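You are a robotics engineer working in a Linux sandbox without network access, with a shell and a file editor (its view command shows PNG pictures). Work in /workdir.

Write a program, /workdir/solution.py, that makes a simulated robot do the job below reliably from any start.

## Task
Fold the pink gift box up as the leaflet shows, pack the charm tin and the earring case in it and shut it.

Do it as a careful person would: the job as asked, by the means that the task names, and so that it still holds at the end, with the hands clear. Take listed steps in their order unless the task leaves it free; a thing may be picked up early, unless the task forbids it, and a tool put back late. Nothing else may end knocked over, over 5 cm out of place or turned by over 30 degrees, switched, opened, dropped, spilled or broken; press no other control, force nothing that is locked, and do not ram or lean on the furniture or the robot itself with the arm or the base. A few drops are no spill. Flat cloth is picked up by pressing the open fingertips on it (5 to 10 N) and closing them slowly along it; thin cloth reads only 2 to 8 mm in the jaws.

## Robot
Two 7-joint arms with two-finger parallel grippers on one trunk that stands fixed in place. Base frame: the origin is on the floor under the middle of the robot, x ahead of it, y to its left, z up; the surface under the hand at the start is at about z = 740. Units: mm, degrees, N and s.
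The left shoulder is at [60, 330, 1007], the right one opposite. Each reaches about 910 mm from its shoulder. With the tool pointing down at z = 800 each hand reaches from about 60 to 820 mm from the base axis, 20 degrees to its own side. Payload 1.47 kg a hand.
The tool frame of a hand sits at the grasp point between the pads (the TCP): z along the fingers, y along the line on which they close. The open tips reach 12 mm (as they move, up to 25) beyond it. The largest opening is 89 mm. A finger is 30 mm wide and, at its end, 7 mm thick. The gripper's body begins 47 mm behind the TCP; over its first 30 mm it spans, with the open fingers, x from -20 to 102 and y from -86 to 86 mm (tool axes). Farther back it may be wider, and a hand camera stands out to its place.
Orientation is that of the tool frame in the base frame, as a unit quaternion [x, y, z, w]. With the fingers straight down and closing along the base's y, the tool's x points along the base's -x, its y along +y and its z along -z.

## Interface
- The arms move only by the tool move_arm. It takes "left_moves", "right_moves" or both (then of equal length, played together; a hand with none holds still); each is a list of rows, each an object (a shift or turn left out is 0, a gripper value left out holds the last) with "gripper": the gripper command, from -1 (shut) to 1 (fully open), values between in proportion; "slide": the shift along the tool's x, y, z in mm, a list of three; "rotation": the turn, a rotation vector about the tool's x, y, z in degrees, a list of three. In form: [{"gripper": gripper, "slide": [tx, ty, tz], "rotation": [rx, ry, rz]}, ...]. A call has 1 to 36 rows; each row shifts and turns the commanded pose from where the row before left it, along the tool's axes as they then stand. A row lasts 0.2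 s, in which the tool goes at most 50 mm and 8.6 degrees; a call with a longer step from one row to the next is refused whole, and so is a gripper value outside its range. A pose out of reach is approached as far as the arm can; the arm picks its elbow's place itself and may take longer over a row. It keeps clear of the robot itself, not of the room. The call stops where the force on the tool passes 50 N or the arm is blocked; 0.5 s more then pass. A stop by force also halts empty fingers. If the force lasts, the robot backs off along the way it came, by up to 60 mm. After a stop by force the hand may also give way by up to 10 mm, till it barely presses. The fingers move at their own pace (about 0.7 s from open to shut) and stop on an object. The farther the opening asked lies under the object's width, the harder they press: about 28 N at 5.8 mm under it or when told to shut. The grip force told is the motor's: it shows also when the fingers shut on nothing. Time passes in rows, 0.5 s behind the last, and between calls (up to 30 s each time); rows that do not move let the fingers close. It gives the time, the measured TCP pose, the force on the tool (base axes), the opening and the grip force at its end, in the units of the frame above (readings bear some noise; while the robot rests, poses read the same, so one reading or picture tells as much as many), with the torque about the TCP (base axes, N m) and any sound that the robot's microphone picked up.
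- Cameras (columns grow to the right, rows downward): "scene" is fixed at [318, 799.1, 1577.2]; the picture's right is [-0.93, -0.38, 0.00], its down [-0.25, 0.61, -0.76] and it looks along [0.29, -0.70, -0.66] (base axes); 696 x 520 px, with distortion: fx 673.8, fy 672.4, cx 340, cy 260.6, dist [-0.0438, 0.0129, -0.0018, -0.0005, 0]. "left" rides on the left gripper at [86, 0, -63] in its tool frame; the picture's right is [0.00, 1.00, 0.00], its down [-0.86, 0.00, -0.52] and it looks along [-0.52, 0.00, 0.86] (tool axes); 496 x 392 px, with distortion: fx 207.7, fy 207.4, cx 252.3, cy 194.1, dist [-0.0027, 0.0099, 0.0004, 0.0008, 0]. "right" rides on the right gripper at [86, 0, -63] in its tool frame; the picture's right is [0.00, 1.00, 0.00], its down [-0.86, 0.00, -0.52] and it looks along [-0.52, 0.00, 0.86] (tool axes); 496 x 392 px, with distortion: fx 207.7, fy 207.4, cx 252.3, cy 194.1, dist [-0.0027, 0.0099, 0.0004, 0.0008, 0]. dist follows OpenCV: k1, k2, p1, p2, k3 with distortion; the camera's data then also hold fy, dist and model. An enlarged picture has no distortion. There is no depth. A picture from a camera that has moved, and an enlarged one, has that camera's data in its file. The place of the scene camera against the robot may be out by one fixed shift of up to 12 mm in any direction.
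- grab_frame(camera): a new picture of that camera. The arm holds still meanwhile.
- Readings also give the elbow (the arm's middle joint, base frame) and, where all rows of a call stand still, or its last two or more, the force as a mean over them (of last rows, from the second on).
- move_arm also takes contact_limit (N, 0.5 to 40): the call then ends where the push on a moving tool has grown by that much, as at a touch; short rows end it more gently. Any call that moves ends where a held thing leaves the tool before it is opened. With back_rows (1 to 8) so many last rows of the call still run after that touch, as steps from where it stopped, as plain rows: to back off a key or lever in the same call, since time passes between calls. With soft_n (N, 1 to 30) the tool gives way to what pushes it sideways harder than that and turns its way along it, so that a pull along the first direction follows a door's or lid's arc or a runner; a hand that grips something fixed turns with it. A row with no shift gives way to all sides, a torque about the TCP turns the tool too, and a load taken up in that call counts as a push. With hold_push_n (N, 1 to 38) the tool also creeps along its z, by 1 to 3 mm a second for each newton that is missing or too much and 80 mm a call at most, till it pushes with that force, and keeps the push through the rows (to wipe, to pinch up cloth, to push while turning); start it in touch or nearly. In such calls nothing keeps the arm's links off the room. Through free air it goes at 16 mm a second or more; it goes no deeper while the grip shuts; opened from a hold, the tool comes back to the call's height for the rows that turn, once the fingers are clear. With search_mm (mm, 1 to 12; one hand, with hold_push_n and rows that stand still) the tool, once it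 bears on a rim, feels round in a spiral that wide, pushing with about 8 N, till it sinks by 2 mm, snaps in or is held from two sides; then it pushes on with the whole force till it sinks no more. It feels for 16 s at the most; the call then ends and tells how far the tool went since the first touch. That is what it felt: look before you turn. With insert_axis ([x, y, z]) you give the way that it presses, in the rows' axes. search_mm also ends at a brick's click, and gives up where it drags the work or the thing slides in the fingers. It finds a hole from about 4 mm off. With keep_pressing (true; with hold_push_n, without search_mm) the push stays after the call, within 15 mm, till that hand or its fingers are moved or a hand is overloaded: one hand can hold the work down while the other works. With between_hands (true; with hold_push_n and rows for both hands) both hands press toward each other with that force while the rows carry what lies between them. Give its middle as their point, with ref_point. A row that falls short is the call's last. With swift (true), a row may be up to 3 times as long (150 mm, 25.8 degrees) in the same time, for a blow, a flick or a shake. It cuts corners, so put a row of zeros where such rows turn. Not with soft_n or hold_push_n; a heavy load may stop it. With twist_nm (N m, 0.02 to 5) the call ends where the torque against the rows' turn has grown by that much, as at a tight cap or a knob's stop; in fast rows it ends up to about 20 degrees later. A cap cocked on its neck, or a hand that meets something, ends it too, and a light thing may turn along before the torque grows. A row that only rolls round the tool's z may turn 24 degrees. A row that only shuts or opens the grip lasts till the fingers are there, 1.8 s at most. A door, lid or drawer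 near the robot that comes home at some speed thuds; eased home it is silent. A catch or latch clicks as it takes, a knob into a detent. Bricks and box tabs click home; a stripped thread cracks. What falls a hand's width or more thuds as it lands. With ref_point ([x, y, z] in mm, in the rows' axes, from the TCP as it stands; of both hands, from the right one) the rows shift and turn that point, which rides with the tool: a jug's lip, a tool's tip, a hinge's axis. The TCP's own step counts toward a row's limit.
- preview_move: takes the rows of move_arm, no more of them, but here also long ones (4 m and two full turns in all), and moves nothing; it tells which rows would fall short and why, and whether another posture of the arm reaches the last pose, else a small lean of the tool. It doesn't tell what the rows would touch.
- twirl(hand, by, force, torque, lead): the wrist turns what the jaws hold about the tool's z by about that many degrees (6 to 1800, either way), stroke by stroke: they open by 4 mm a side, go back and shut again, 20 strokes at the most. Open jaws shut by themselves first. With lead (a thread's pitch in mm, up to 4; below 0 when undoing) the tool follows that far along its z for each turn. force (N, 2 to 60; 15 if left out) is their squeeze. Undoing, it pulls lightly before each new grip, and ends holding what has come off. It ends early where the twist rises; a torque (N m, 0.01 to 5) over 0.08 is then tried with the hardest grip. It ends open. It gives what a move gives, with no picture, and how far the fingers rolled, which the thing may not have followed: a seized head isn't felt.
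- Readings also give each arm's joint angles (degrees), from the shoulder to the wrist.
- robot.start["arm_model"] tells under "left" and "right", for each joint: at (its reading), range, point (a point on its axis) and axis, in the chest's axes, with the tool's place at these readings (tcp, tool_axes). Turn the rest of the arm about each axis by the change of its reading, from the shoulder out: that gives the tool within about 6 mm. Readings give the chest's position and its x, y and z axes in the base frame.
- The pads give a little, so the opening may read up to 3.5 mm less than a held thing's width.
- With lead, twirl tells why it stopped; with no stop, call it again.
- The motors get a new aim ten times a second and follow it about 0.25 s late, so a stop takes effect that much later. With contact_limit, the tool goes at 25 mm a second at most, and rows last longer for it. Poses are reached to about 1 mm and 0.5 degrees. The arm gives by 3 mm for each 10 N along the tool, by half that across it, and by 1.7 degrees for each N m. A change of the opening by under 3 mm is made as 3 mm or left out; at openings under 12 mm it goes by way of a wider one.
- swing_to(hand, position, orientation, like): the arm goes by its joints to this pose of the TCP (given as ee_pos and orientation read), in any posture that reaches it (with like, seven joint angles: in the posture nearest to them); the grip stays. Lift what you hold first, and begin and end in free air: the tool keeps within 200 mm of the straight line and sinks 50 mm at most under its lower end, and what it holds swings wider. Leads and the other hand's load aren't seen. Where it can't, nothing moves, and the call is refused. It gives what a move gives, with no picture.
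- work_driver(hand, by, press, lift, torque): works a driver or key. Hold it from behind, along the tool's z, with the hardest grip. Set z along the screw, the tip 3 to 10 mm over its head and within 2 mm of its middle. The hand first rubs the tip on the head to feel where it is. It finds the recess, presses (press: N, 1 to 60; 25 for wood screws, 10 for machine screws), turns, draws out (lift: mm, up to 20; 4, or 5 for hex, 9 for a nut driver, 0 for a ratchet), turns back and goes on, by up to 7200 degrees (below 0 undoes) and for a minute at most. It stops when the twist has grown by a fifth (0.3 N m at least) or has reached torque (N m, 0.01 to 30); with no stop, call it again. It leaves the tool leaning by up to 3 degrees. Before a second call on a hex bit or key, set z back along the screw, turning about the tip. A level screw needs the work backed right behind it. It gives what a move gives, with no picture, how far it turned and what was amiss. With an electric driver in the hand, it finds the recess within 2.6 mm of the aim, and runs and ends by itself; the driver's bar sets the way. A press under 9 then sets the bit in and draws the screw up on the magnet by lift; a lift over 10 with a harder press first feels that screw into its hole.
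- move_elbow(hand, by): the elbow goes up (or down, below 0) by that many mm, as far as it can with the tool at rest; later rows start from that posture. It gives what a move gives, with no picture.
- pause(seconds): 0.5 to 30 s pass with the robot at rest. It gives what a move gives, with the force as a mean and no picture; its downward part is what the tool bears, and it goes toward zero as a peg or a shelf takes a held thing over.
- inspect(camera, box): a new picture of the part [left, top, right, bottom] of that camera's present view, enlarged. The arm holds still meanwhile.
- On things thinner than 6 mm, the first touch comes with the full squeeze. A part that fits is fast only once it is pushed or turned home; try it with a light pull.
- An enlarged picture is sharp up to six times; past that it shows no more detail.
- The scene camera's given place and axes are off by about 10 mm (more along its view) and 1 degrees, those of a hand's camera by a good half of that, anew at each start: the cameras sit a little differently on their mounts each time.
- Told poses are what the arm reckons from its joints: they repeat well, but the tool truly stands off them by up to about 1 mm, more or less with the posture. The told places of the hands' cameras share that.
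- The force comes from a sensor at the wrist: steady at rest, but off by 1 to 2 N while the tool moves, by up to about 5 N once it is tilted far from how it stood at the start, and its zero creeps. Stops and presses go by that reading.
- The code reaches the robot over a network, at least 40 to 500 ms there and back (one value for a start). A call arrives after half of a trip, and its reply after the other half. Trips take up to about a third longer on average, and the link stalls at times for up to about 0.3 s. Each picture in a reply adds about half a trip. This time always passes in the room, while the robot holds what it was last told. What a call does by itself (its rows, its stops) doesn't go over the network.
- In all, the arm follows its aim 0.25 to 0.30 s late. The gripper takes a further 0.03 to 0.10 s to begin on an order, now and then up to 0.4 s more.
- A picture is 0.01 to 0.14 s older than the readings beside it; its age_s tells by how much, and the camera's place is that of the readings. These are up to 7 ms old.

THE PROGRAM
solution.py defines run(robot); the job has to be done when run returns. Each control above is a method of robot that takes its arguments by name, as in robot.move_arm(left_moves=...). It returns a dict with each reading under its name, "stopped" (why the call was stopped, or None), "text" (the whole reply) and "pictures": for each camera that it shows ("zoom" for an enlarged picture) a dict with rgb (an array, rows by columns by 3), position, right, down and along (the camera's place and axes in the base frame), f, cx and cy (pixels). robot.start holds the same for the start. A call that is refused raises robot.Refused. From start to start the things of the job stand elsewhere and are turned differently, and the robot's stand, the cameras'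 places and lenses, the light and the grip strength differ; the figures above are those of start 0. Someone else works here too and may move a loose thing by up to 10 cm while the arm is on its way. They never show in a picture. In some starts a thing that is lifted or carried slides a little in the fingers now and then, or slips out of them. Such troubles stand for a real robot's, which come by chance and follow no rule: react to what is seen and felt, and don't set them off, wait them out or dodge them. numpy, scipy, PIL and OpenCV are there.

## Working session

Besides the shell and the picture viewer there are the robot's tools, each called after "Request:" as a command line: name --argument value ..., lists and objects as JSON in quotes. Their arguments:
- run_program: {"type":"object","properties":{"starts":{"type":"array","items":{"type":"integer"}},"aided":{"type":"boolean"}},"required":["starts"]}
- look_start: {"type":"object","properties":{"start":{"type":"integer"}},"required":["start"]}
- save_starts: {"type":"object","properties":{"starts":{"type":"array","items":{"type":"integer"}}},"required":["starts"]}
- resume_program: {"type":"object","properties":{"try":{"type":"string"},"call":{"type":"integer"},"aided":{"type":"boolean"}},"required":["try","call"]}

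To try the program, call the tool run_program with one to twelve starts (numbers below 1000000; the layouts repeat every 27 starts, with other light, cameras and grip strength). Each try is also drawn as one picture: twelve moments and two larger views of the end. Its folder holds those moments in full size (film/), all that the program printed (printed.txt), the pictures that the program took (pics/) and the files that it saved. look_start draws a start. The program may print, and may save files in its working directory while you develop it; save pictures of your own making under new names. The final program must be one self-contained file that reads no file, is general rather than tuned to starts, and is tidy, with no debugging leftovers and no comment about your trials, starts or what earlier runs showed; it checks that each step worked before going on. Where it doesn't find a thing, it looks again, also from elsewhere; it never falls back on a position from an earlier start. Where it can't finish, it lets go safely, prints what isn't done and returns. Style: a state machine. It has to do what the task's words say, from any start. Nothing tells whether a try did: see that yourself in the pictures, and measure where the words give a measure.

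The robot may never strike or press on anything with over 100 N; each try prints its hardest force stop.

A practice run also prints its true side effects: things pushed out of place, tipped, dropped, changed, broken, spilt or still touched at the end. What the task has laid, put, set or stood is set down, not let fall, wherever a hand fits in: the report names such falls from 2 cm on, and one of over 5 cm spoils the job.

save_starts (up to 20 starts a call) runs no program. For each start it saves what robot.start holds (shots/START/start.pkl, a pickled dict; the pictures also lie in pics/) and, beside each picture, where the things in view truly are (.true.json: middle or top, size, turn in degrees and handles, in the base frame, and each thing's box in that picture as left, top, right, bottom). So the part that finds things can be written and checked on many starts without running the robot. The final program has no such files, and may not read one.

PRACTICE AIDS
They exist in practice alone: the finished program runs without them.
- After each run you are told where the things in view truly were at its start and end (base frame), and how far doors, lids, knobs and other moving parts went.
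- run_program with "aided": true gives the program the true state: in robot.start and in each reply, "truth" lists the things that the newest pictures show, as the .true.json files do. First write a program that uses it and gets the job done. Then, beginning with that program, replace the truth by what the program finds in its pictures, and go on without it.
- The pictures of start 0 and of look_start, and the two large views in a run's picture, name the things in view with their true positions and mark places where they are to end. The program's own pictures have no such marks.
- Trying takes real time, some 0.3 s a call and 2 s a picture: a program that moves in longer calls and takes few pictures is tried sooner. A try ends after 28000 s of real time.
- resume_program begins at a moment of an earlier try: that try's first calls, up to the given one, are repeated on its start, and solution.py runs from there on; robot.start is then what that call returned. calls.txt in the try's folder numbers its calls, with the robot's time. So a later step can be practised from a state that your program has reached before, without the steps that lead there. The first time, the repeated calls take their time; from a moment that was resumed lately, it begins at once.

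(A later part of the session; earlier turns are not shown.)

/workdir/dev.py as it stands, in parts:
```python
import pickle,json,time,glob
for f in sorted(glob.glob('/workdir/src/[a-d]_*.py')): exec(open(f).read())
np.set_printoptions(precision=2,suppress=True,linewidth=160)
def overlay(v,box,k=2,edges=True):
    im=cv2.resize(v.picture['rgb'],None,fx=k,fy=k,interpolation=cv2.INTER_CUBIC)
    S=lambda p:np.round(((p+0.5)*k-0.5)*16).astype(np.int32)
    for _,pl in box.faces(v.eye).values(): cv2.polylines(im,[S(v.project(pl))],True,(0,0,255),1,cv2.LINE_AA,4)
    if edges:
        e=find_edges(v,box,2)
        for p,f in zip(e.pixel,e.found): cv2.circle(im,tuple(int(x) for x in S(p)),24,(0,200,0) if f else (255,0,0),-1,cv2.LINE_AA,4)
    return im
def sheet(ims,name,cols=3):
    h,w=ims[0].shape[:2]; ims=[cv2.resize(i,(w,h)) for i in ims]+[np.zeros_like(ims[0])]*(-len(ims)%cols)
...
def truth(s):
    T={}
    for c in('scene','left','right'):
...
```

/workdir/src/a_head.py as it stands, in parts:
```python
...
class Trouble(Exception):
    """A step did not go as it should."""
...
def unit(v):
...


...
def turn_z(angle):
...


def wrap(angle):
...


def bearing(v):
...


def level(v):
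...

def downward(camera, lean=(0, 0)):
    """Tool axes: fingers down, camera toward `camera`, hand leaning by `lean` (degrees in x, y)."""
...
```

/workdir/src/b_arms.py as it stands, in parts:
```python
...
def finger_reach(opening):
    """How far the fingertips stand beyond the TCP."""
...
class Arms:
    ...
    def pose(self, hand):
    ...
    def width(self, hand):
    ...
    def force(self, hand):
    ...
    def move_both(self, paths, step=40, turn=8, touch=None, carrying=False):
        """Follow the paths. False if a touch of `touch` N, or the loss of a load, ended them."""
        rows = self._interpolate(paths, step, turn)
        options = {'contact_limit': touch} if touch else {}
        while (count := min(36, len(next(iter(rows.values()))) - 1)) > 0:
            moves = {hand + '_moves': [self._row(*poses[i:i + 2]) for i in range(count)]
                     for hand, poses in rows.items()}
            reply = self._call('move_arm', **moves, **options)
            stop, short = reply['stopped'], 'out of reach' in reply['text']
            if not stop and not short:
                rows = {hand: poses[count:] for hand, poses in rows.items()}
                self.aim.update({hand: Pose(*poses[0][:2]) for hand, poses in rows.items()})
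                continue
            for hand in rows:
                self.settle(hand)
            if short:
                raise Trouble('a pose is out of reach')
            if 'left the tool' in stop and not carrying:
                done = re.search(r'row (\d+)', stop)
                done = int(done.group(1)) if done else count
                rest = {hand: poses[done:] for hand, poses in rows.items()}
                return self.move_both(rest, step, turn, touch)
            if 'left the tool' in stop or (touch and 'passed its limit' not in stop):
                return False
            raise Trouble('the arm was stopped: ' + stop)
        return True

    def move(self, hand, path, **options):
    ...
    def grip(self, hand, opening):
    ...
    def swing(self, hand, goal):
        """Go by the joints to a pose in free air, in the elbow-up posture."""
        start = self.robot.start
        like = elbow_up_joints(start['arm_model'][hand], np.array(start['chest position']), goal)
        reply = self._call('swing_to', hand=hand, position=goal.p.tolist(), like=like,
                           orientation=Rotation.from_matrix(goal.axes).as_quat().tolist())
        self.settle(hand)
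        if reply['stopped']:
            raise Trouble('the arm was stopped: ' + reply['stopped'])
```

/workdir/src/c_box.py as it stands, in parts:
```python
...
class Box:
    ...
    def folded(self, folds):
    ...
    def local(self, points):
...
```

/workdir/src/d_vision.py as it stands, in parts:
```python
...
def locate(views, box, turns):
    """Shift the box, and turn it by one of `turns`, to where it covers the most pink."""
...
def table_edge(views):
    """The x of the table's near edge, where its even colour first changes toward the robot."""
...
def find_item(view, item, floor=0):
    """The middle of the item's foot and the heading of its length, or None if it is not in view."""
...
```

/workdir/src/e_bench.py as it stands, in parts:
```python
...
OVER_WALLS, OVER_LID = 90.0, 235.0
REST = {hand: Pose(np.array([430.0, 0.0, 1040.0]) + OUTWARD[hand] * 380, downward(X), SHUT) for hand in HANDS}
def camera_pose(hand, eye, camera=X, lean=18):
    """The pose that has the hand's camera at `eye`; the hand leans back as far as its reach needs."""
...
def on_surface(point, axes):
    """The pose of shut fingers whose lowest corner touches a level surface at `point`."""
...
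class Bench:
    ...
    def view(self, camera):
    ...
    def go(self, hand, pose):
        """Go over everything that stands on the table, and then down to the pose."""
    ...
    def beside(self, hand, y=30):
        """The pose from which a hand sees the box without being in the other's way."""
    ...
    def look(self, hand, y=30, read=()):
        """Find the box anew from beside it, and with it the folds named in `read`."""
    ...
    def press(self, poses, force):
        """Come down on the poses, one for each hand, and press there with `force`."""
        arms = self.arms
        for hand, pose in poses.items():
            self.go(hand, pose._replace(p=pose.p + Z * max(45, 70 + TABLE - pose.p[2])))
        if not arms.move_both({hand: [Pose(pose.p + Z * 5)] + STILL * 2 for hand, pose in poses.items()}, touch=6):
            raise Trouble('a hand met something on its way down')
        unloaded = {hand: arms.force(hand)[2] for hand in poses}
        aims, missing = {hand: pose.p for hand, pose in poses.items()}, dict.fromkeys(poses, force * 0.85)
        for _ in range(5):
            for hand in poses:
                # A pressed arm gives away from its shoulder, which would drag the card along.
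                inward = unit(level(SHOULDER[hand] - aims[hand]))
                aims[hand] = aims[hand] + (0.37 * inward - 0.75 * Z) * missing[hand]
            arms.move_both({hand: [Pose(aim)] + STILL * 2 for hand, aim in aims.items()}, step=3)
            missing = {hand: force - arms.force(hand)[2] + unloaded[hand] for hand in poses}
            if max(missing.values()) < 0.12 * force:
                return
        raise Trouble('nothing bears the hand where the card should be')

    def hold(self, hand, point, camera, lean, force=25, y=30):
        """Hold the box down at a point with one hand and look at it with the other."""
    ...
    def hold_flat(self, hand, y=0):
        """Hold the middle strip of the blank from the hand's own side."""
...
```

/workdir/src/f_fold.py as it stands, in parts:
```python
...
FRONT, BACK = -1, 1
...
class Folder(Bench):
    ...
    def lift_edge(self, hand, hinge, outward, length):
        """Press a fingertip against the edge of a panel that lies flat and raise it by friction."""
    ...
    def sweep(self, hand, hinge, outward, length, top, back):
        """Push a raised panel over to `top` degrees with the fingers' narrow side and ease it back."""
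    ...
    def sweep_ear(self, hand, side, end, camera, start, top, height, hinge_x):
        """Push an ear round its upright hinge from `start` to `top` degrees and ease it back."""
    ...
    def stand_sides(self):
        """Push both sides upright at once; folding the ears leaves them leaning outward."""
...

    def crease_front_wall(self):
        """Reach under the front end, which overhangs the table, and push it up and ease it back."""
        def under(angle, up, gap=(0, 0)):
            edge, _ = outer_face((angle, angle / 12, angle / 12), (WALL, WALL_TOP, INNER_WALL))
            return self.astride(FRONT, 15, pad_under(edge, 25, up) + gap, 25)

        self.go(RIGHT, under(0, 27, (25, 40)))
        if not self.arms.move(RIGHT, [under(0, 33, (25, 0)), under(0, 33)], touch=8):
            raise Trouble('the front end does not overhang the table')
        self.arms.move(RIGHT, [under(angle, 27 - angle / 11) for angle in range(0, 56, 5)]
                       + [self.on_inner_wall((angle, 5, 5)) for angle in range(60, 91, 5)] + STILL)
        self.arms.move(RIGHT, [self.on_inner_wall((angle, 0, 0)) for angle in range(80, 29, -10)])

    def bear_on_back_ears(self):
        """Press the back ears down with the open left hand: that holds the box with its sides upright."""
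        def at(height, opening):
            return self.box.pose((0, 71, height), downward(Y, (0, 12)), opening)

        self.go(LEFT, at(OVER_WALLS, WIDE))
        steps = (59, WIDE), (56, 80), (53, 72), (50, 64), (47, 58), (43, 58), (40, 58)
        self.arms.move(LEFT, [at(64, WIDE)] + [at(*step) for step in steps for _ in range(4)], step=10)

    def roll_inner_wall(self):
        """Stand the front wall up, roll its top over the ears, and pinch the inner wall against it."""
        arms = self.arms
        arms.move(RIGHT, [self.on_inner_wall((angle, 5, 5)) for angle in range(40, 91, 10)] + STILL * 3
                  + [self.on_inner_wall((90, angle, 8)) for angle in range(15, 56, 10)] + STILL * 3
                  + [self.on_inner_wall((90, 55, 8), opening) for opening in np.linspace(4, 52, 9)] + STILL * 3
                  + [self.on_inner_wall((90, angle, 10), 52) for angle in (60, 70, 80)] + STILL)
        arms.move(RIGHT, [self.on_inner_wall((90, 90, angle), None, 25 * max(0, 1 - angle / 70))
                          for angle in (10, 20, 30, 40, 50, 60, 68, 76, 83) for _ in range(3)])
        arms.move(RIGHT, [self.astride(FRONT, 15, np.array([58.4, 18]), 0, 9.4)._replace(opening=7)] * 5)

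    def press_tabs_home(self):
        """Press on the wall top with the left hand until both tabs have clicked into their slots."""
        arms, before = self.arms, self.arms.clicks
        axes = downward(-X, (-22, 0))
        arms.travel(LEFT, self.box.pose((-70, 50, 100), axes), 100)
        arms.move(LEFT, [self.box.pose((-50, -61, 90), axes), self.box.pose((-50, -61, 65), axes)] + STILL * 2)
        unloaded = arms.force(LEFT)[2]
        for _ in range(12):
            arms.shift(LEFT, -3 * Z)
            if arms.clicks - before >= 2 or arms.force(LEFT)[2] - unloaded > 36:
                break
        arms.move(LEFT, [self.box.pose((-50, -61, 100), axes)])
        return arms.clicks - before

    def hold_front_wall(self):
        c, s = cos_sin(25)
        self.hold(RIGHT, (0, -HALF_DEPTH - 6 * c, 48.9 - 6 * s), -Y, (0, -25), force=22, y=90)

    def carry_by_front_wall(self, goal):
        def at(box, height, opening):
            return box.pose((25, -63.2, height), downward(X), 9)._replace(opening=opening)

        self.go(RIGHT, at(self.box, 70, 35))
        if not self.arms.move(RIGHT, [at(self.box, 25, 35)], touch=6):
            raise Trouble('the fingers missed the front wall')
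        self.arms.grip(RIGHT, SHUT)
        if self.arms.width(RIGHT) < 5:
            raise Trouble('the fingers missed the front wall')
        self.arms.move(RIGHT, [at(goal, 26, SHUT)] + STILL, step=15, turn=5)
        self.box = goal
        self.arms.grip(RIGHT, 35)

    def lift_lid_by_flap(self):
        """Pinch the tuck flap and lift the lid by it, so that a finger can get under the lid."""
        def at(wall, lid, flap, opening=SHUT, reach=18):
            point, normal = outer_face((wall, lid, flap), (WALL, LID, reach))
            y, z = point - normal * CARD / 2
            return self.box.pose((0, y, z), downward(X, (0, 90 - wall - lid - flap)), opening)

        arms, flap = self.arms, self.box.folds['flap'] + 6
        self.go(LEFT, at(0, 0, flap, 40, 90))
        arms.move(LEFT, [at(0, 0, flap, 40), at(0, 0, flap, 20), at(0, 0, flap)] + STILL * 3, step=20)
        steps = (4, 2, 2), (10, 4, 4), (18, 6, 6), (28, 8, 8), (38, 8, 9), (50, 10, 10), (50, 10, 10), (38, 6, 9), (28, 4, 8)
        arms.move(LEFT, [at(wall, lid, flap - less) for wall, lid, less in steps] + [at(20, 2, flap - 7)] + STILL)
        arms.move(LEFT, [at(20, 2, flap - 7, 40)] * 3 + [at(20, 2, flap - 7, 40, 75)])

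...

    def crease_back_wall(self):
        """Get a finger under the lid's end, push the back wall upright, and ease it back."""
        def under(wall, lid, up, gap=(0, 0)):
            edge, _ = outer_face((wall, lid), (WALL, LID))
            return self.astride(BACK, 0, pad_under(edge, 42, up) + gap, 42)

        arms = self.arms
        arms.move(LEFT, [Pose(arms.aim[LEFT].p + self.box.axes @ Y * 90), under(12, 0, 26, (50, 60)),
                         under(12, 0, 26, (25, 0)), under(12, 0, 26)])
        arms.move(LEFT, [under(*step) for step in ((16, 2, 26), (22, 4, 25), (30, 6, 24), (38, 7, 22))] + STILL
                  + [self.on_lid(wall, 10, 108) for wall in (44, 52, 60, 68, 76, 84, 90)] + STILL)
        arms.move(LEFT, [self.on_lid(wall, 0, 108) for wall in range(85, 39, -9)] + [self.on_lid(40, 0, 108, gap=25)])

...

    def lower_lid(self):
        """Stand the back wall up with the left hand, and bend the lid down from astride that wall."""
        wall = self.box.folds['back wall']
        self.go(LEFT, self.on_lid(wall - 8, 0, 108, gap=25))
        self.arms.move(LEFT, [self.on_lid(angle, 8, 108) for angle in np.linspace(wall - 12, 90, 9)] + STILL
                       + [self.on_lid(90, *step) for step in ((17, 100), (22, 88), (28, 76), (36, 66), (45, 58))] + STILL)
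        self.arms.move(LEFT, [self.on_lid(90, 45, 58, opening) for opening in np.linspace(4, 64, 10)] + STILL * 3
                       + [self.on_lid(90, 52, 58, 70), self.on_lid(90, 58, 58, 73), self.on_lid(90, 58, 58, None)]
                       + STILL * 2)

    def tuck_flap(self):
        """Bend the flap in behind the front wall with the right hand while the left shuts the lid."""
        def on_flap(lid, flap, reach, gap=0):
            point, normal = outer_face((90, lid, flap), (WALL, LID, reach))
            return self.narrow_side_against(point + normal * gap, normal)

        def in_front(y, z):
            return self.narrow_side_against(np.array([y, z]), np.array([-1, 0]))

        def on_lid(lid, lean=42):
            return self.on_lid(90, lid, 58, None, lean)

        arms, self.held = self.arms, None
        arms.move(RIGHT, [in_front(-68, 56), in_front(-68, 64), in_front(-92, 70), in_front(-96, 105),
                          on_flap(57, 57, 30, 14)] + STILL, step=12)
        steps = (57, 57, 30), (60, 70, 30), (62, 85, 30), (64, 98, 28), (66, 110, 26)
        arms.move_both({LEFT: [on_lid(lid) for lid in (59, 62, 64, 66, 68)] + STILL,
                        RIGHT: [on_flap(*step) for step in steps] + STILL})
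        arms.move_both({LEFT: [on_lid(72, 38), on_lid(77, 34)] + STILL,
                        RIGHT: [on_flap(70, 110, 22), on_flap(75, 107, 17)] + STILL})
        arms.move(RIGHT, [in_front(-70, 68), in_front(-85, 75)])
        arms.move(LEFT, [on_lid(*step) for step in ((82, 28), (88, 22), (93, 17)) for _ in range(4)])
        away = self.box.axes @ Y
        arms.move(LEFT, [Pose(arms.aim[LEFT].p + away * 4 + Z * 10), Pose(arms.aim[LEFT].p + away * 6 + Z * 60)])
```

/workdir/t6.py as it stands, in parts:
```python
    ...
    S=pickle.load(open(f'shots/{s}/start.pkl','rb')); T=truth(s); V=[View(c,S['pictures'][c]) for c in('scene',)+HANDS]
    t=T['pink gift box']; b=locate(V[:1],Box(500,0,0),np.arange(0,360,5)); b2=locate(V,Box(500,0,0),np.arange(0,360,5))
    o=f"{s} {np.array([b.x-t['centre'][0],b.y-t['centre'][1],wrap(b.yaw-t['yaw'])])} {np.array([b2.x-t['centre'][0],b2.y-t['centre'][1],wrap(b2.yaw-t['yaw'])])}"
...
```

```bash
cd /workdir; python3 - <<'E'
s=open('src/e_bench.py').read()
s=s.replace("pose.p + Z * max(45, 70 + TABLE - pose.p[2])","pose.p + Z * 65")
open('src/e_bench.py','w').write(s)
s=open('src/f_fold.py').read()
s=s.replace("48.9 - 6 * s","48.4 - 6 * s")
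open('src/f_fold.py','w').write(s)
E
cat > src/g_carry.py <<'E'
# ---------------------------------------------------------------------------------- carrying

GRIP_HEIGHT = 4.0


class Carrier(Folder):
    """Finding, taking and setting down the tin and the case."""

    def __init__(self, robot):
        super().__init__(robot)
        self.seen = {}
        self.in_hand = dict.fromkeys(HANDS)

    def note_items(self, views):
        for item in (TIN, CASE):
            sightings = [seen for view in views if (seen := find_item(view, item))]
            if sightings:
                self.seen[item] = min(sightings, key=lambda seen: seen.misfit)

    def floor_at(self, point):
        base = np.abs(self.box.local(point)[:2]) < (HALF_WIDTH, HALF_DEPTH)
        return CARD if base.all() else 0

    def search(self, item):
        """Look for an item from over its last place, and then from over all parts of the table."""
        spots = [np.array([x, y, TABLE]) for x in (560, 700) for y in (-380, -130, 130, 380)]
        if item in self.seen:
            last = self.seen.pop(item).p
            spots = [last] + sorted(spots, key=lambda spot: np.linalg.norm(spot - last))
        for spot in spots:
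            hand = LEFT if spot[1] > self.box.y else RIGHT
            self.go(OTHER[hand], REST[OTHER[hand]])
            self.go(hand, camera_pose(hand, level(spot) + (40, 0, TABLE + 340)))
            seen = find_item(self.view(hand), item, self.floor_at(spot))
            if seen:
                self.seen[item] = seen
                return
        raise Trouble(f'the {item.name} is not to be seen')

    @staticmethod
    def grasp(hand, item, seen):
        """The pose that takes an item across its width, with the camera away from the robot."""
        camera = unit(level(seen.p - SHOULDER[hand]))
        if item.length > item.width:
            length = turn_z(seen.heading) @ X
            camera = length * np.sign(length @ camera)
        return Pose(seen.p + Z * (GRIP_HEIGHT + finger_reach(item.width)), downward(camera), item.width + 22)

    def take(self, hand, item):
        arms = self.arms
        for _ in range(4):
            expected = self.seen[item]
            grasp = self.grasp(hand, item, expected)
            self.go(hand, grasp._replace(p=grasp.p + Z * 55))
            seen = find_item(self.view(hand), item, self.floor_at(expected.p))
            if not seen:
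                self.search(item)
                continue
            self.seen[item] = seen
            if np.linalg.norm(seen.p - expected.p) < 12 and seen.misfit < 10:
                break
        else:
            raise Trouble(f'the {item.name} is not where it was seen')
        grasp = self.grasp(hand, item, seen)
        arms.move(hand, [grasp._replace(p=grasp.p + Z * 30)] + STILL)
        if not arms.move(hand, [grasp], touch=6):
            raise Trouble(f'a finger came down on the {item.name}')
        arms.grip(hand, SHUT)
        self.in_hand[hand] = item
        self.check_grip(hand)

    def check_grip(self, hand):
        item = self.in_hand[hand]
        if abs(self.arms.width(hand) - item.width + 1) > 5:
            raise Trouble(f'the {item.name} is not in the fingers')

    def carry(self, hand, path, **options):
        self.arms.move(hand, path + STILL, carrying=True, **options)
        self.check_grip(hand)

    def carry_to(self, hand, point, height, axes=None):
        """Bring the held item over a point, with its foot `height` over the table."""
        lift = GRIP_HEIGHT + finger_reach(self.in_hand[hand].width)
        self.carry(hand, [Pose(level(point) + Z * (TABLE + height + lift), axes)], step=25, turn=6)

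    def offset_in_hand(self, hand):
        """How far the held item's middle is from the fingers', as the hand's camera sees it."""
        item, tcp = self.in_hand[hand], self.arms.pose(hand).p
        foot = tcp[2] - TABLE - GRIP_HEIGHT - finger_reach(item.width)
        seen = find_item(self.view(hand), item, foot)
        along = self.arms.aim[hand].axes[:, 0]
        return along * ((seen.p - tcp) @ along) if seen else np.zeros(3)

    def set_down(self, hand):
        """Lower the held item until the table or the box bears it, and let it go."""
        arms, item = self.arms, self.in_hand[hand]
        floor = self.floor_at(arms.aim[hand].p)
        foot = arms.aim[hand].p * (1, 1, 0) + Z * (TABLE + floor)
        lowest = foot + Z * (finger_reach(item.width) + 0.5)
        arms.move(hand, [Pose(lowest + Z * 14)], touch=4, carrying=True)
        self.check_grip(hand)
        arms.move(hand, [Pose(lowest)], step=2, touch=3, carrying=True)
        if arms.pose(hand).p[2] - lowest[2] > 15:
            raise Trouble(f'the {item.name} came down on something')
        arms.grip(hand, item.width + 10)
        self.in_hand[hand] = None
        self.seen[item] = Sighting(foot, bearing(arms.aim[hand].axes[:, 0]), 0)
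        arms.move(hand, [Pose(lowest + Z * 75)], step=20)


E
cat > src/h_job.py <<'E'
# ----------------------------------------------------------------------------------- the job

DRAG_MIDDLE, DRAG_SPAN, DRAG_GAIN = np.array([0.0, 30.0, CARD]), 90.0, 1.15
CLEARANCE = 100.0
PLACES = {TIN: (LEFT, np.array([38.0, 3.0, CARD])), CASE: (RIGHT, np.array([-31.0, 3.0, CARD]))}
MOST_TRIES = 4


def between(start, goal, shift, turn):
    """The box after a part of its shift and of its turn from `start` to `goal`."""
    yaw = start.yaw + wrap(goal.yaw - start.yaw) * turn
    middle = start.place(DRAG_MIDDLE) * (1 - shift) + goal.place(DRAG_MIDDLE) * shift
    x, y, _ = middle - turn_z(yaw) @ DRAG_MIDDLE
    return Box(x, y, wrap(yaw), start.folds)


def next_drag(start, goal):
    """The parts of the way to `goal` that one drag covers."""
    way = np.linalg.norm(goal.place(DRAG_MIDDLE) - start.place(DRAG_MIDDLE))
    return min(DRAG_GAIN, 120 / max(way, 1)), min(DRAG_GAIN, 60 / max(abs(wrap(goal.yaw - start.yaw)), 1))


def clearance(point, boxes):
    outlines = (panel.outline.astype(np.float32) for panel in PANELS.values())
    hull = cv2.convexHull(np.concatenate(list(outlines)))
    return min(-cv2.pointPolygonTest(hull, tuple(box.local(point)[:2]), True) for box in boxes)


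class Job(Carrier):
    """The state machine. Each state does a step, checks it, and returns the next state."""

    def __init__(self, robot):
        super().__init__(robot)
        self.folding_place = self.packing_place = None
        self.drags = 0

    def survey(self):
        """Find the blank, the table's edge and the items, and fit the hand cameras on the blank."""
        for hand in HANDS:
            self.arms.swing(hand, REST[hand])
        views = [self.view(camera) for camera in HANDS + ('scene',)]
        self.box = locate(views, Box(550, 0, 0), np.arange(0, 360, 5))
        views.pop()
        for hand in HANDS:
            out, middle = OUTWARD[hand], self.box.place((0, 45, 320))
            middle = middle + out * max(0, -80 - middle @ out)
            for offset, camera, lean in ((X * 50 + out * 70, X, 18), (out * 130, out, 0), (out * -60, -out, 0)):
                self.go(hand, camera_pose(hand, middle + offset, camera, lean))
                views.append(self.view(hand))
            self.go(hand, REST[hand])
        self.box, share = fit(views, self.box, mounts=self.mounts, reaches=(14, 10, 5, 3, 2))
        if share < 0.8:
            raise Trouble('the flat blank is not to be seen')
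        self.note_items(views)
        edge = table_edge(views)
        self.folding_place = Box(np.clip(edge + 115, 440, max(505, edge + 85)), 0, -90)
        self.packing_place = Box(max(505, edge + 95), -20, 0)
        return self.clear_space

    def space_needed(self):
        """Places that the blank and the box will pass through."""
        boxes = [self.box]
        for _ in range(5):
            start = boxes[-1]
            shift, turn = np.minimum(next_drag(start, self.folding_place), 1)
            boxes += [between(start, self.folding_place, shift * part, turn * part) for part in (0.25, 0.5, 0.75, 1)]
        return boxes + [between(self.folding_place, self.packing_place, part, part) for part in np.linspace(0, 1, 7)]

    def clear_space(self):
        """Set aside an item that lies where the blank or the hands will go."""
        needed = self.space_needed()
        for item in PLACES:
            if item not in self.seen:
                self.search(item)
        for item, other in ((TIN, CASE), (CASE, TIN)):
            if clearance(self.seen[item].p, needed) > CLEARANCE:
                continue
            hand = LEFT if self.seen[item].p[1] > self.seen[other].p[1] else RIGHT
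            spots = [np.array([x, y * OUTWARD[hand][1], TABLE]) for x in range(int(self.packing_place.x), 730, 15)
                     for y in range(200, 441, 15)]
            spots = [spot for spot in spots if np.linalg.norm(spot - self.seen[other].p) > 120]
            spot = max(spots, key=lambda spot: 10 * min(clearance(spot, needed), CLEARANCE + 15)
                       - np.linalg.norm(spot - self.seen[item].p))
            if clearance(spot, needed) < clearance(self.seen[item].p, needed) + 10:
                continue
            self.take(hand, item)
            self.carry_to(hand, self.seen[item].p, 14)
            self.carry_to(hand, spot, 14)
            self.set_down(hand)
            self.go(hand, REST[hand])
        return self.place_blank

    def place_blank(self):
        """Drag the blank with two fingertips until its front end overhangs the table's edge."""
        hand = LEFT if self.box.y > 0 else RIGHT
        self.go(OTHER[hand], self.beside(OTHER[hand]))
        self.look(hand)
        start, goal = self.box, self.folding_place
        if np.linalg.norm(start.origin - goal.origin) < 10 and abs(wrap(start.yaw - goal.yaw)) < 4:
            return self.fold_sides
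        self.drags += 1
        if self.drags > 12:
            raise Trouble('the blank does not follow the fingers')
        shift, turn = next_drag(start, goal)
        way = [between(start, goal, shift * part, turn * part) for part in np.linspace(0, 1, 5)]
        paths = {}
        for hand in HANDS:
            outward = OUTWARD[hand] @ way[2].axes
            paths[hand] = []
            for box in way:
                point = box.place(DRAG_MIDDLE + outward * DRAG_SPAN)
                back = level(SHOULDER[hand] - point)
                lean = unit(back) * np.clip((np.linalg.norm(back) - 600) / 4.7, 0, 28)
                paths[hand].append(on_surface(point, downward(box.axes @ outward, lean)))
        self.press({hand: path[0] for hand, path in paths.items()}, 10)
        self.arms.move_both({hand: [pose._replace(p=pose.p + self.arms.aim[hand].p - path[0].p) for pose in path[1:]]
                             + STILL for hand, path in paths.items()}, step=5.5)
        self.arms.move_both({hand: [Pose(self.arms.aim[hand].p + Z * 40)] for hand in HANDS}, step=15)
        self.box = between(start, goal, shift / DRAG_GAIN, turn / DRAG_GAIN)
        return self.place_blank

    def fold_up(self, hand, name, middle, length, top, rest):
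        """Raise a panel that the other hand holds, and check that it stays near `rest` degrees."""
        panel = PANELS[name]
        hinge = panel.hinge + middle
        if self.box.folds[name] < 20:
            self.lift_edge(hand, hinge, panel.outward, length)
        self.sweep(hand, hinge, panel.outward, length, top, rest - 15)
        self.box = self.box.folded({name: rest})
        self.look(hand, max(hinge[1] - 40, 30), [name])
        if self.box.folds[name] < rest - 15:
            raise Trouble(f'the {name} is not up')

    def fold_sides(self):
        for hand in (RIGHT, LEFT):
            if self.box.folds[hand + ' side'] < 50:
                self.hold_flat(OTHER[hand])
                self.fold_up(hand, hand + ' side', 0 * Y, 51, 136, 69)
        return self.fold_ears

    def fold_ears(self):
        for hand in (LEFT, RIGHT):
            ears = {FRONT: hand + ' front ear', BACK: hand + ' back ear'}
            due = {end: name for end, name in ears.items() if self.box.folds[name] < 60}
            if not due:
                continue
            self.hold_flat(OTHER[hand])
            for end in due:
                self.sweep_ear(hand, SIDE[hand], end, X * SIDE[hand], 0, 160, 14, HALF_WIDTH + 2)
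            self.box = self.box.folded({hand + ' side': 55, **dict.fromkeys(due.values(), 79)})
            self.look(hand, read=[hand + ' side', *due.values()])
            if min(self.box.folds[name] for name in due.values()) < 60:
                raise Trouble(f'a {hand} ear is not folded in')
        self.stand_sides()
        self.box = self.box.folded({hand + ' side': 69 for hand in HANDS})
        self.go(LEFT, self.beside(LEFT))
        self.look(RIGHT)
        return self.roll_front_wall

    def roll_front_wall(self):
        self.hold(LEFT, (-48, 20, CARD), -X, (-15, 0), force=20)
        self.crease_front_wall()
        self.bear_on_back_ears()
        self.roll_inner_wall()
        clicks = self.press_tabs_home()
        self.arms.grip(RIGHT, 30)
        self.arms.grip(RIGHT, 50)
        self.box = self.box.folded({'front wall': 90, 'wall top': 80, 'inner wall': 100,
                                    **{f'{hand} {part}': 90 for hand in HANDS for part in ('side', 'front ear')}})
        self.go(LEFT, self.beside(LEFT))
        self.look(RIGHT)
        if clicks < 2:
            raise Trouble('the tabs are not in their slots')
        return self.fold_wings

    def fold_wings(self):
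        for hand in (RIGHT, LEFT):
            if self.box.folds[hand + ' wing'] < 75:
                self.hold_flat(OTHER[hand], 190)
                self.fold_up(hand, hand + ' wing', WING_MIDDLE * Y, 42.6, 176, 90)
        return self.turn_box

    def turn_box(self):
        """Turn the box side-on, where one hand reaches its front and the other its lid."""
        self.go(LEFT, REST[LEFT])
        self.look(RIGHT)
        self.carry_by_front_wall(self.packing_place.folded(self.box.folds))
        self.go(RIGHT, self.beside(RIGHT))
        self.look(LEFT, 90)
        return self.fold_flap

    def fold_flap(self):
        """The flap is overbent only a little: its spring against the front wall keeps the lid shut."""
        self.hold(RIGHT, (0, 165, CARD), X, (0, -18), y=200)
        self.fold_up(LEFT, 'flap', 0 * X, 43.4, 120, 60)
        return self.raise_back_wall

    def raise_back_wall(self):
        self.hold_front_wall()
        for side in SIDE.values():
            self.sweep_ear(LEFT, side, BACK, X, 65, 179, 22, HALF_WIDTH)
        self.box = self.box.folded({hand + ' back ear': 90 for hand in HANDS})
        self.look(LEFT, 120)
        self.lift_lid_by_flap()
        self.headroom = OVER_LID
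        self.crease_back_wall()
        self.box = self.box.folded({'back wall': 46, 'lid': 4})
        self.look(LEFT, 60, ['back wall'])
        if self.box.folds['back wall'] < 35:
            raise Trouble('the back wall is not up')
        return self.pack

    def pack(self):
        for item, (hand, place) in PLACES.items():
            self.go(OTHER[hand], REST[OTHER[hand]])
            self.take(hand, item)
            start, axes = self.seen[item].p, self.box.axes @ downward(X)
            self.carry_to(hand, start, 14)
            gate = self.box.place((165, 0, 0) if hand == LEFT else (place[0], -140, 0))
            if hand == LEFT:
                self.carry_to(hand, (gate[0], start[1]), 14, axes)
            self.carry_to(hand, gate, 14, axes)
            self.carry_to(hand, gate, 68)
            target = self.box.place(place) - self.offset_in_hand(hand)
            self.carry_to(hand, target, 68)
            self.set_down(hand)
            self.look(hand)
        return self.shut_lid

    def shut_lid(self):
        self.hold_front_wall()
        self.lower_lid()
        self.tuck_flap()
        self.headroom = OVER_WALLS
        self.box = self.box.folded({'back wall': 89, 'lid': 92, 'flap': 88})
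        self.go(RIGHT, REST[RIGHT])
        self.look(LEFT, 0, ['lid'])
        self.go(LEFT, REST[LEFT])
        return None

    def run(self):
        state = self.survey
        while state:
            state = state()


def run(robot):
    Job(robot).run()
E
cat > devrun.py <<'E'
# dev wrapper: exec'd by solution.py
import glob,time,pickle,os,traceback
for f in sorted(glob.glob('/workdir/src/[a-z]_*.py')): exec(compile(open(f).read(),f,'exec'))
np.set_printoptions(precision=1,suppress=True,linewidth=200)
SHORT=lambda n:'LID' if n=='lid' else ''.join(w[0] for w in n.replace('lid ','').split()).upper()
class Spy:
    def __init__(s,r): s.r=r; s.start=r.start; s.Refused=r.Refused; s.n=0; s.T={}; s.take(r.start); s.log=[]
    def take(s,x):
        if isinstance(x,dict):
            for t in x.get('truth') or []: s.T[t['name'].replace('pink gift box','').strip() or 'box']=t
        return x
    def __getattr__(s,k):
        def f(**kw):
            s.n+=1; x=s.take(getattr(s.r,k)(**kw))
            if x.get('stopped'): s.say('   stop',x['stopped'][:70])
            for l in x['text'].split('\n'):
                if 'heard' in l or 'out of reach' in l: s.say('   !!',l[:120])
            return x
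        return f
    def say(s,*a):
        with open(s.logname,'a') as f: print(s.n,*a,file=f)
    def angles(s): return {SHORT(k):t['now'] for k,t in s.T.items() if 'now' in t}
class Dev(Job):
    stop_at=None
    def tag(s,t,h=None):
        T=s.robot.T; o=t
        if h and s.box: o+=f" {h[0]}{s.box.local(s.arms.tip(h))} F{s.arms.force(h)@s.box.axes} oF{s.arms.force(OTHER[h])@s.box.axes} w{s.arms.width(h)}"
        if 'box' in T and s.box:
            b=T['box']; A=s.robot.angles(); o+=f" | true {b['centre']} {b['yaw']} err{-s.box.local(b['centre'])[:2]} {wrap(s.box.yaw-b['yaw']):.1f} "
            o+=' '.join(f"{SHORT(n)}={A[SHORT(n)]:.0f}/{v:.0f}" for n,v in s.box.folds.items() if SHORT(n) in A and (abs(v)>2 or abs(A[SHORT(n)])>2))
        elif s.box: o+=f" | ({s.box.x:.0f},{s.box.y:.0f},{s.box.yaw:.1f}) "+' '.join(f"{SHORT(n)}={v:.0f}" for n,v in s.box.folds.items() if abs(v)>2)
        s.robot.say(o)
def traced(name):
    def f(s,*a,**k):
        try: r=getattr(Job,name)(s,*a,**k)
        except Trouble as e: s.tag(f'{name} TROUBLE {e}'); raise
        h=a[0] if a and isinstance(a[0],str) and a[0] in HANDS else 'left' if name in('bear_on_back_ears','press_tabs_home','lift_lid_by_flap','crease_back_wall','lower_lid','tuck_flap') else 'right' if name in('crease_front_wall','roll_inner_wall','press','carry_by_front_wall') else None
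        x=''
        if name=='look': h=None; x=f' {s.share:.2f}'
        if name in('take','set_down'): x=str([(it.name[:5],s.seen[it].p[:2],round(s.seen[it].misfit,1),s.robot.T.get(it.name,{}).get('centre')) for it in s.seen])
        if name=='offset_in_hand': x=str(r)
        if name=='survey': x=f' P1 {s.folding_place.x} {s.mounts["left"]} {s.mounts["right"]}'
        if name in STATES:
            x+=' -> '+(r.__name__ if r else 'END')
            if r: s.save(r.__name__)
        s.tag(('== ' if name in STATES else '')+name+x,h)
        if name in STATES and r and r.__name__==s.stop_at: return None
        return r
    f.__name__=name; return f
STATES=[n for n,v in vars(Job).items() if callable(v) and n in 'survey clear_space place_blank fold_sides fold_ears roll_front_wall lock_tabs fold_wings turn_box fold_flap raise_back_wall pack shut_lid check finish'.split()]
for n in STATES+[n for n in 'look press lift_edge sweep sweep_ear stand_sides crease_front_wall bear_on_back_ears roll_inner_wall press_tabs_home carry_by_front_wall lift_lid_by_flap crease_back_wall lower_lid tuck_flap take set_down offset_in_hand search recover'.split() if hasattr(Job,n)]: setattr(Dev,n,traced(n))
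_fit=fit
def fit(*a,**k):
    r=_fit(*a,**k); Dev.share=r[1]; return r
def _pack(v):
    if isinstance(v,Box): return ('BOX',v.x,v.y,v.yaw,v.folds)
    if isinstance(v,Item): return ('ITEM',v.name)
    if isinstance(v,Sighting): return ('SIGHT',*v)
    if isinstance(v,Pose): return ('POSE',*v)
    if isinstance(v,dict): return {_pack(k):_pack(x) for k,x in v.items()}
    if isinstance(v,set): return {_pack(x) for x in v}
    return v
def _unpack(v):
    if isinstance(v,tuple) and v and isinstance(v[0],str):
        if v[0]=='BOX': return Box(*v[1:])
        if v[0]=='ITEM': return TIN if v[1]==TIN.name else CASE
        if v[0]=='SIGHT': return Sighting(*v[1:])
        if v[0]=='POSE': return Pose(*v[1:])
    if isinstance(v,dict): return {_unpack(k):_unpack(x) for k,x in v.items()}
    if isinstance(v,set): return {_unpack(x) for x in v}
    return v
def key(r): return '%.1f_%.0f_%.0f'%(r['time_s'],r['left_ee_pos'][0],r['right_ee_pos'][1])
def save(s,state):
    d={k:_pack(v) for k,v in vars(s).items() if k not in('robot','arms') and not callable(v)}
    pickle.dump((state,d,_pack(s.arms.aim),s.robot.n,s.robot.start.get('arm_model')),open(f'/workdir/state/{key(s.arms.reading)}.pkl','wb'))
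    pickle.dump((state,d,_pack(s.arms.aim),s.robot.n,s.robot.start.get('arm_model')),open(f'/workdir/state/{s.robot.name}_{s.robot.n}.pkl','wb'))
Dev.save=save
def begin(robot,resume=None):
    spy=Spy(robot); n=len(glob.glob('/workdir/logs/*')); spy.name=f'{n:03d}'; spy.logname=f'/workdir/logs/{n:03d}.txt'; print('log',spy.name)
    first='survey'
    if resume:
        first,d,aim,spy.n,am=pickle.load(open(f'/workdir/state/{resume}.pkl','rb'))
        spy.start=dict(robot.start)
        if 'left_ee_pos' not in spy.start: spy.start.update(robot.pause(seconds=0.5)); spy.n+=1
        spy.start['arm_model']=am
    j=Dev(spy)
    if resume: vars(j).update({k:_unpack(v) for k,v in d.items()}); j.arms.aim=_unpack(aim)
    return j,first
def devrun(robot,resume=None,stop_at=None):
    j,first=begin(robot,resume); j.stop_at=stop_at
    try: j.run(getattr(j,first))
    except Exception as e: j.robot.say(traceback.format_exc()[-900:]); print('EXC',repr(e)[:200])
    j.tag('end t=%.0f'%j.arms.reading['time_s'])
E
mkdir -p logs state; sed -i 's/    def run(self):\n        state = self.survey//' src/h_job.py; python3 - <<'E'
s=open('/workdir/src/h_job.py').read()
s=s.replace("""    def run(self):
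        state = self.survey
""","""    def run(self, state):
""").replace("    Job(robot).run()","    job = Job(robot)\n    job.run(job.survey)")
open('/workdir/src/h_job.py','w').write(s)
E
cat > solution.py <<'E'
exec(open('/workdir/devrun.py').read())
def run(robot): devrun(robot)
E
python3 -c "exec(open('solution.py').read())"
```

```text
(no output)
```

Request:
run_program --starts '[21]' --aided true

```text
start 21: the program ran to its end; ended at 362 s after 141 calls; force stops 0; side effects: none; picture: runs/043_start21/film.png
truly, at the start (base frame, mm): pink gift box middle [529.0, 27.0, 741.0], turned -97.0 degrees; charm tin middle [531.0, 275.0, 748.0], turned 51.0 degrees; pink gift box inside top [531.0, 27.0, 743.0], turned -97.0 degrees; earring case middle [484.0, -339.0, 748.0], turned -147.0 degrees; pink gift box left front ear middle [451.0, 144.0, 741.0], turned to -0.0 degrees (shut 90.0, open 0.0); pink gift box right front ear middle [424.0, -68.0, 741.0], turned to -0.0 degrees (shut 90.0, open 0.0); pink gift box left side middle [543.0, 133.0, 741.0], turned to -0.0 degrees (shut 90.0, open 0.0); pink gift box wall top middle [409.0, 42.0, 741.0], turned to -0.0 degrees (shut 90.0, open 0.0); pink gift box right side middle [516.0, -80.0, 741.0], turned to -0.0 degrees (shut 90.0, open 0.0); pink gift box front wall middle [438.0, 38.0, 741.0], turned to -0.0 degrees (shut 90.0, open 0.0); pink gift box inner wall middle [381.0, 45.0, 741.0], turned to -0.0 degrees (shut 90.0, open 0.0); pink gift box right back ear middle [607.0, -91.0, 741.0], turned to 0.0 degrees (shut 90.0, open 0.0); pink gift box left back ear middle [634.0, 121.0, 741.0], turned to 0.0 degrees (shut 90.0, open 0.0); pink gift box back wall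 middle [621.0, 15.0, 741.0], turned to -0.0 degrees (shut 90.0, open 0.0); pink gift box right lid wing middle [698.0, -91.0, 741.0], turned to 0.0 degrees (shut 90.0, open 0.0); pink gift box left lid wing middle [722.0, 99.0, 741.0], turned to 0.0 degrees (shut 90.0, open 0.0)
truly, at the end (base frame, mm): pink gift box middle [574.0, 0.0, 742.0], turned -89.0 degrees; charm tin middle [551.0, 379.0, 748.0], turned 51.0 degrees; pink gift box inside top [576.0, 0.0, 743.0], turned -89.0 degrees; earring case middle [484.0, -339.0, 748.0], turned -147.0 degrees; pink gift box right front ear middle [506.0, -64.0, 775.0], turned to 76.9 degrees (shut 90.0, open 0.0); pink gift box left front ear middle [504.0, 62.0, 775.0], turned to 77.8 degrees (shut 90.0, open 0.0); pink gift box inner wall middle [445.0, -2.0, 796.0], turned to 0.4 degrees (shut 90.0, open 0.0); pink gift box wall top middle [466.0, -2.0, 777.0], turned to 0.2 degrees (shut 90.0, open 0.0); pink gift box right side middle [576.0, -90.0, 766.0], turned to 70.2 degrees (shut 90.0, open 0.0); pink gift box left side middle [573.0, 90.0, 766.0], turned to 70.0 degrees (shut 90.0, open 0.0); pink gift box front wall middle [488.0, -1.0, 758.0], turned to 40.6 degrees (shut 90.0, open 0.0); pink gift box left back ear middle [642.0, 65.0, 775.0], turned to 78.5 degrees (shut 90.0, open 0.0); pink gift box right back ear middle [644.0, -62.0, 775.0], turned to 80.5 degrees (shut 90.0, open 0.0); pink gift box back wall middle [667.0, 2.0, 742.0], turned to -0.0 degrees (shut 90.0, open 0.0); pink gift box left lid wing middle [755.0, 99.0, 742.0], turned to 0.1 degrees (shut 90.0, open 0.0); pink gift box right lid wing middle [758.0, -92.0, 742.0], turned to 0.0 degrees (shut 90.0, open 0.0)
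truly, parts that move: pink gift box left front ear turns from 90 (shut) to 0 (open) degrees: -0 at the start, -2 to 151.1 on the way, 77.8 at the end; pink gift box right front ear turns from 90 (shut) to 0 (open) degrees: -0 at the start, -3.1 to 155.1 on the way, 76.9 at the end; pink gift box left side turns from 90 (shut) to 0 (open) degrees: -0 at the start, -0 to 135.5 on the way, 70 at the end; pink gift box wall top turns from 90 (shut) to 0 (open) degrees: -0 at the start, -0 to 6.2 on the way, 0.2 at the end; pink gift box right side turns from 90 (shut) to 0 (open) degrees: -0 at the start, -0 to 136.3 on the way, 70.2 at the end; pink gift box front wall turns from 90 (shut) to 0 (open) degrees: -0 at the start, -0 to 88.7 on the way, 40.6 at the end; pink gift box inner wall turns from 90 (shut) to 0 (open) degrees: -0 at the start, -0 to 5.5 on the way, 0.4 at the end; pink gift box right back ear turns from 90 (shut) to 0 (open) degrees: 0 at the start, -3.1 to 156 on the way, 80.5 at the end
log 000
EXC Trouble('the box is not to be seen as it should be')
```

```bash
cd /workdir; cat logs/000.txt | cut -c1-230
```

```text
19 == survey P1 441.0 [ 0.2  0.2  1.2 -5.2  2.3  3.6] [ 0.7  0.1 -0.6  3.5 -2.6 -8.8] -> clear_space | true [529.0, 27.0, 741.0] -97.0 err[-0.3 -0.1] -0.2 
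24 take[('charm', array([529.9, 275.3]), 4.2, [531.0, 274.0, 749.0]), ('earri', array([ 484. , -339.4]), 1.3, [484.0, -339.0, 748.0])] l[-245.3  -30.8    4.4] F[-0.1  0.1  0.1] oF[ 0.3  0.1 -0.4] w49.9 | true [529.0, 27.0, 741.0] 
28    stop stopped in row 7 (left hand): the force on the tool changed by as much
30 set_down[('charm', array([550., 380.]), 0, [551.0, 379.0, 748.0]), ('earri', array([ 484. , -339.4]), 1.3, [484.0, -339.0, 748.0])] l[-352.   -23.2   77.1] F[-0.1  0.2  0.1] oF[ 0.3  0.2 -0.1] w59.5 | true [529.0, 27.0, 741.0] 
31 == clear_space -> place_blank | true [529.0, 27.0, 741.0] -97.0 err[-0.3 -0.1] -0.2 
34 look 1.00 | true [529.0, 27.0, 741.0] -97.0 err[ 0.1 -0.2] -0.2 
38 press r[93.4 33.6  2.5] F[ 4.1 -2.9 16.2] oF[-1.1 -2.6 10.1] w0.0 | true [529.0, 27.0, 741.0] -97.0 err[ 0.1 -0.2] -0.2 
40 == place_blank -> place_blank | true [452.0, 5.0, 742.0] -93.0 err[  5. -11.] 3.0 
43 look 1.00 | true [452.0, 5.0, 742.0] -93.0 err[ 0.5 -0.5] -0.0 
47 press r[92.8 30.3  2.6] F[ 2.2 -3.2 16.9] oF[-2.2 -2.3 11.8] w0.0 | true [452.0, 5.0, 741.0] -93.0 err[ 0.5 -0.5] -0.0 
49 == place_blank -> place_blank | true [443.0, 1.0, 742.0] -91.0 err[ 1. -2.] 1.0 
52 look 1.00 | true [443.0, 1.0, 742.0] -91.0 err[-1.3  0.2] -0.4 
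52 == place_blank -> fold_sides | true [443.0, 1.0, 742.0] -91.0 err[-1.3  0.2] -0.4 
56 press r[125.9  26.4 188. ] F[ 0.2  0.  -0.3] oF[-1.2 -3.7 31.3] w0.0 | true [443.0, 1.0, 741.0] -91.0 err[-1.3  0.2] -0.4 
57 look 0.91 | true [443.0, 1.0, 741.0] -91.0 err[-0.8  0.2] -0.3 
62 lift_edge r[126.1  -2.4  48.9] F[ 0.1  0.1 -0.2] oF[-1.5 -3.8 31.8] w0.0 | true [443.0, 1.0, 741.0] -91.0 err[-0.8  0.2] -0.3 RS=18/0
64 sweep r[137.4  -1.5  27. ] F[ 0.   0.  -0.6] oF[-1.3 -3.2 31.3] w0.0 | true [444.0, 1.0, 741.0] -91.0 err[-0.7 -0.8] -0.3 RS=70/0
66 look 0.90 | true [444.0, 1.0, 741.0] -91.0 err[-1.6 -0.6] -0.4 RS=70/69
70 press r[37.5 -1.3  5.6] F[ 0.6 -5.  35.8] oF[ 0.1 -0.1 -0.2] w0.0 | true [442.0, 2.0, 741.0] -91.0 err[-0.6  1.4] -0.4 RS=70/69
71 look 0.91 | true [442.0, 2.0, 741.0] -91.0 err[-0.8 -0.3] -0.2 RS=70/69
76 lift_edge l[-122.8    0.1   51.2] F[ 0.  -0.2  0.1] oF[ 0.8 -4.5 35.5] w0.0 | true [443.0, 2.0, 741.0] -91.0 err[-0.8 -1.3] -0.2 RS=70/69 LS=21/0
78 sweep l[-134.9    0.4   29.9] F[0.3 0.  0.2] oF[ 1.5 -4.6 35.9] w0.0 | true [443.0, 2.0, 741.0] -91.0 err[-0.8 -1.3] -0.2 RS=70/69 LS=70/0
80 look 0.90 | true [443.0, 2.0, 741.0] -91.0 err[-0.  -0.5] -0.1 RS=70/70 LS=70/69
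80 == fold_sides -> fold_ears | true [443.0, 2.0, 741.0] -91.0 err[-0.  -0.5] -0.1 RS=70/70 LS=70/69
83 sweep_ear l[ -70.6 -107.    14. ] F[ 0.  -0.1  0.2] oF[ 0.9 -4.3 35.8] w0.0 | true [443.0, 2.0, 741.0] -91.0 err[-0.  -0.5] -0.1 RS=70/70 LS=54/69 LFE=78/0
86 sweep_ear l[-70.8 107.6  13.6] F[0.  0.  0.2] oF[ 0.8 -4.  35.2] w0.0 | true [443.0, 2.0, 741.0] -91.0 err[-0.  -0.5] -0.1 RS=70/70 LS=54/69 LFE=78/0 LBE=79/0
88 look 0.90 | true [443.0, 2.0, 741.0] -91.0 err[-0.2 -0.3] -0.1 RS=70/69 LS=54/54 LFE=78/80 LBE=79/80
92 press r[125.7  26.3 187. ] F[ 0.5 -0.2 -0.7] oF[-0.9 -4.7 33.3] w0.0 | true [441.0, 0.0, 741.0] -91.0 err[-2.3  1.7] -0.1 RS=70/69 LS=54/54 LFE=78/80 LBE=79/80
93 look 0.90 | true [441.0, 0.0, 741.0] -91.0 err[-1.9  0.5] -0.2 RS=70/69 LS=54/55 LFE=78/78 LBE=79/79
96 sweep_ear r[  72.6 -108.7   14.1] F[-1.3 -2.3  7.9] oF[-0.5 -3.5 32.3] w0.0 | true [442.0, 0.0, 741.0] -91.0 err[-1.9 -0.5] -0.2 RS=39/69 RFE=75/0 LS=54/55 LFE=78/78 LBE=79/79
99 sweep_ear r[ 72.6 106.8  13.6] F[-0.4  0.9  6.1] oF[-0.4 -3.5 33.2] w0.0 | true [442.0, 0.0, 741.0] -91.0 err[-1.9 -0.5] -0.2 RS=40/69 RFE=74/0 RBE=77/0 LS=54/55 LFE=78/78 LBE=79/79
101 look 0.89 | true [442.0, 0.0, 741.0] -91.0 err[-1.8 -0.1] -0.3 RS=54/53 RFE=74/80 RBE=77/78 LS=54/55 LFE=78/77 LBE=79/79
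104 stand_sides | true [440.0, 0.0, 742.0] -91.0 err[-1.8  1.9] -0.3 RS=70/53 RFE=74/80 RBE=77/78 LS=70/55 LFE=78/77 LBE=79/79
107 look 0.95 | true [440.0, 0.0, 742.0] -91.0 err[-1.4  0.2] -0.1 RS=70/70 RFE=74/80 RBE=77/78 LS=70/70 LFE=78/78 LBE=79/79
107 == fold_ears -> roll_front_wall | true [440.0, 0.0, 742.0] -91.0 err[-1.4  0.2] -0.1 RS=70/70 RFE=74/80 RBE=77/78 LS=70/70 LFE=78/78 LBE=79/79
111 press r[125.3  26.3 186.8] F[ 0.4  0.1 -0.1] oF[ 0.  -3.6 24.6] w0.0 | true [440.0, 0.0, 741.0] -91.0 err[-1.4  0.2] -0.1 RS=70/70 RFE=74/80 RBE=77/78 LS=70/70 LFE=78/78 LBE=79/79
112 look 0.86 | true [440.0, 0.0, 741.0] -91.0 err[-1.5  0.5] -0.1 RS=70/70 RFE=74/80 RBE=77/78 LS=70/70 LFE=78/78 LBE=79/79
116 crease_front_wall r[  17.4 -158.3   28.7] F[ 0.4 -0.1 -0.3] oF[ 0.4 -2.5 23.9] w0.0 | true [441.0, 0.0, 741.0] -91.0 err[-1.5 -0.5] -0.1 FW=42/0 RS=67/70 RFE=80/80 RBE=77/78 LS=68/70 LFE=78/78 LBE=79/79
118 bear_on_back_ears l[ 2.1 70.7 41.7] F[0.5 0.3 5. ] oF[ 0.5 -0.2 -0.6] w58.0 | true [439.0, 2.0, 742.0] -91.0 err[0.5 1.5] -0.1 FW=38/0 RS=92/70 RFE=88/80 RBE=76/78 LS=89/70 LFE=85/78 LBE=79/79
121 roll_inner_wall r[ 17.3 -65.3  13.6] F[ 0.1 -0.2 -0.4] oF[ 0.2 -0.2  0.2] w6.0 | true [569.0, -1.0, 742.0] -89.0 err[   0.  -128.5] -2.1 FW=40/0 RS=70/70 RFE=77/80 RBE=80/78 LS=70/70 LFE=78/78 LBE=79/79
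136 press_tabs_home l[-48.8 -62.6  98.7] F[ 0.3 -0.3  0.1] oF[ 0.5 -0.2 -0.6] w0.0 | true [570.0, 0.0, 742.0] -89.0 err[   1.  -129.5] -2.1 FW=38/0 RS=70/70 RFE=77/80 RBE=80/78 LS=70/70 LFE=78/78 LBE=79/79
141 look TROUBLE the box is not to be seen as it should be | true [574.0, 0.0, 742.0] -89.0 err[   1.1 -133.5] -2.1 FW=41/90 WT=0/80 IW=0/100 RS=70/90 RFE=77/90 RBE=80/78 LS=70/90 LFE=78/90 LBE=78/79
141 roll_front_wall TROUBLE the box is not to be seen as it should be | true [574.0, 0.0, 742.0] -89.0 err[   1.1 -133.5] -2.1 FW=41/90 WT=0/80 IW=0/100 RS=70/90 RFE=77/90 RBE=80/78 LS=70/90 LFE=78/90 LBE=78/79
141 Traceback (most recent call last):
  File "<string>", line 91, in devrun
  File "/workdir/src/h_job.py", line 243, in run
    state = state()
  File "<string>", line 35, in f
  File "/workdir/src/h_job.py", line 171, in roll_front_wall
    self.look(RIGHT)
    ~~~~~~~~~^^^^^^^
  File "<string>", line 35, in f
  File "/workdir/src/e_bench.py", line 69, in look
    raise Trouble('the box is not to be seen as it should be')
<run_path>.Trouble: the box is not to be seen as it should be

141 end t=362 | true [574.0, 0.0, 742.0] -89.0 err[   1.1 -133.5] -2.1 FW=41/90 WT=0/80 IW=0/100 RS=70/90 RFE=77/90 RBE=80/78 LS=70/90 LFE=78/90 LBE=78/79
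```

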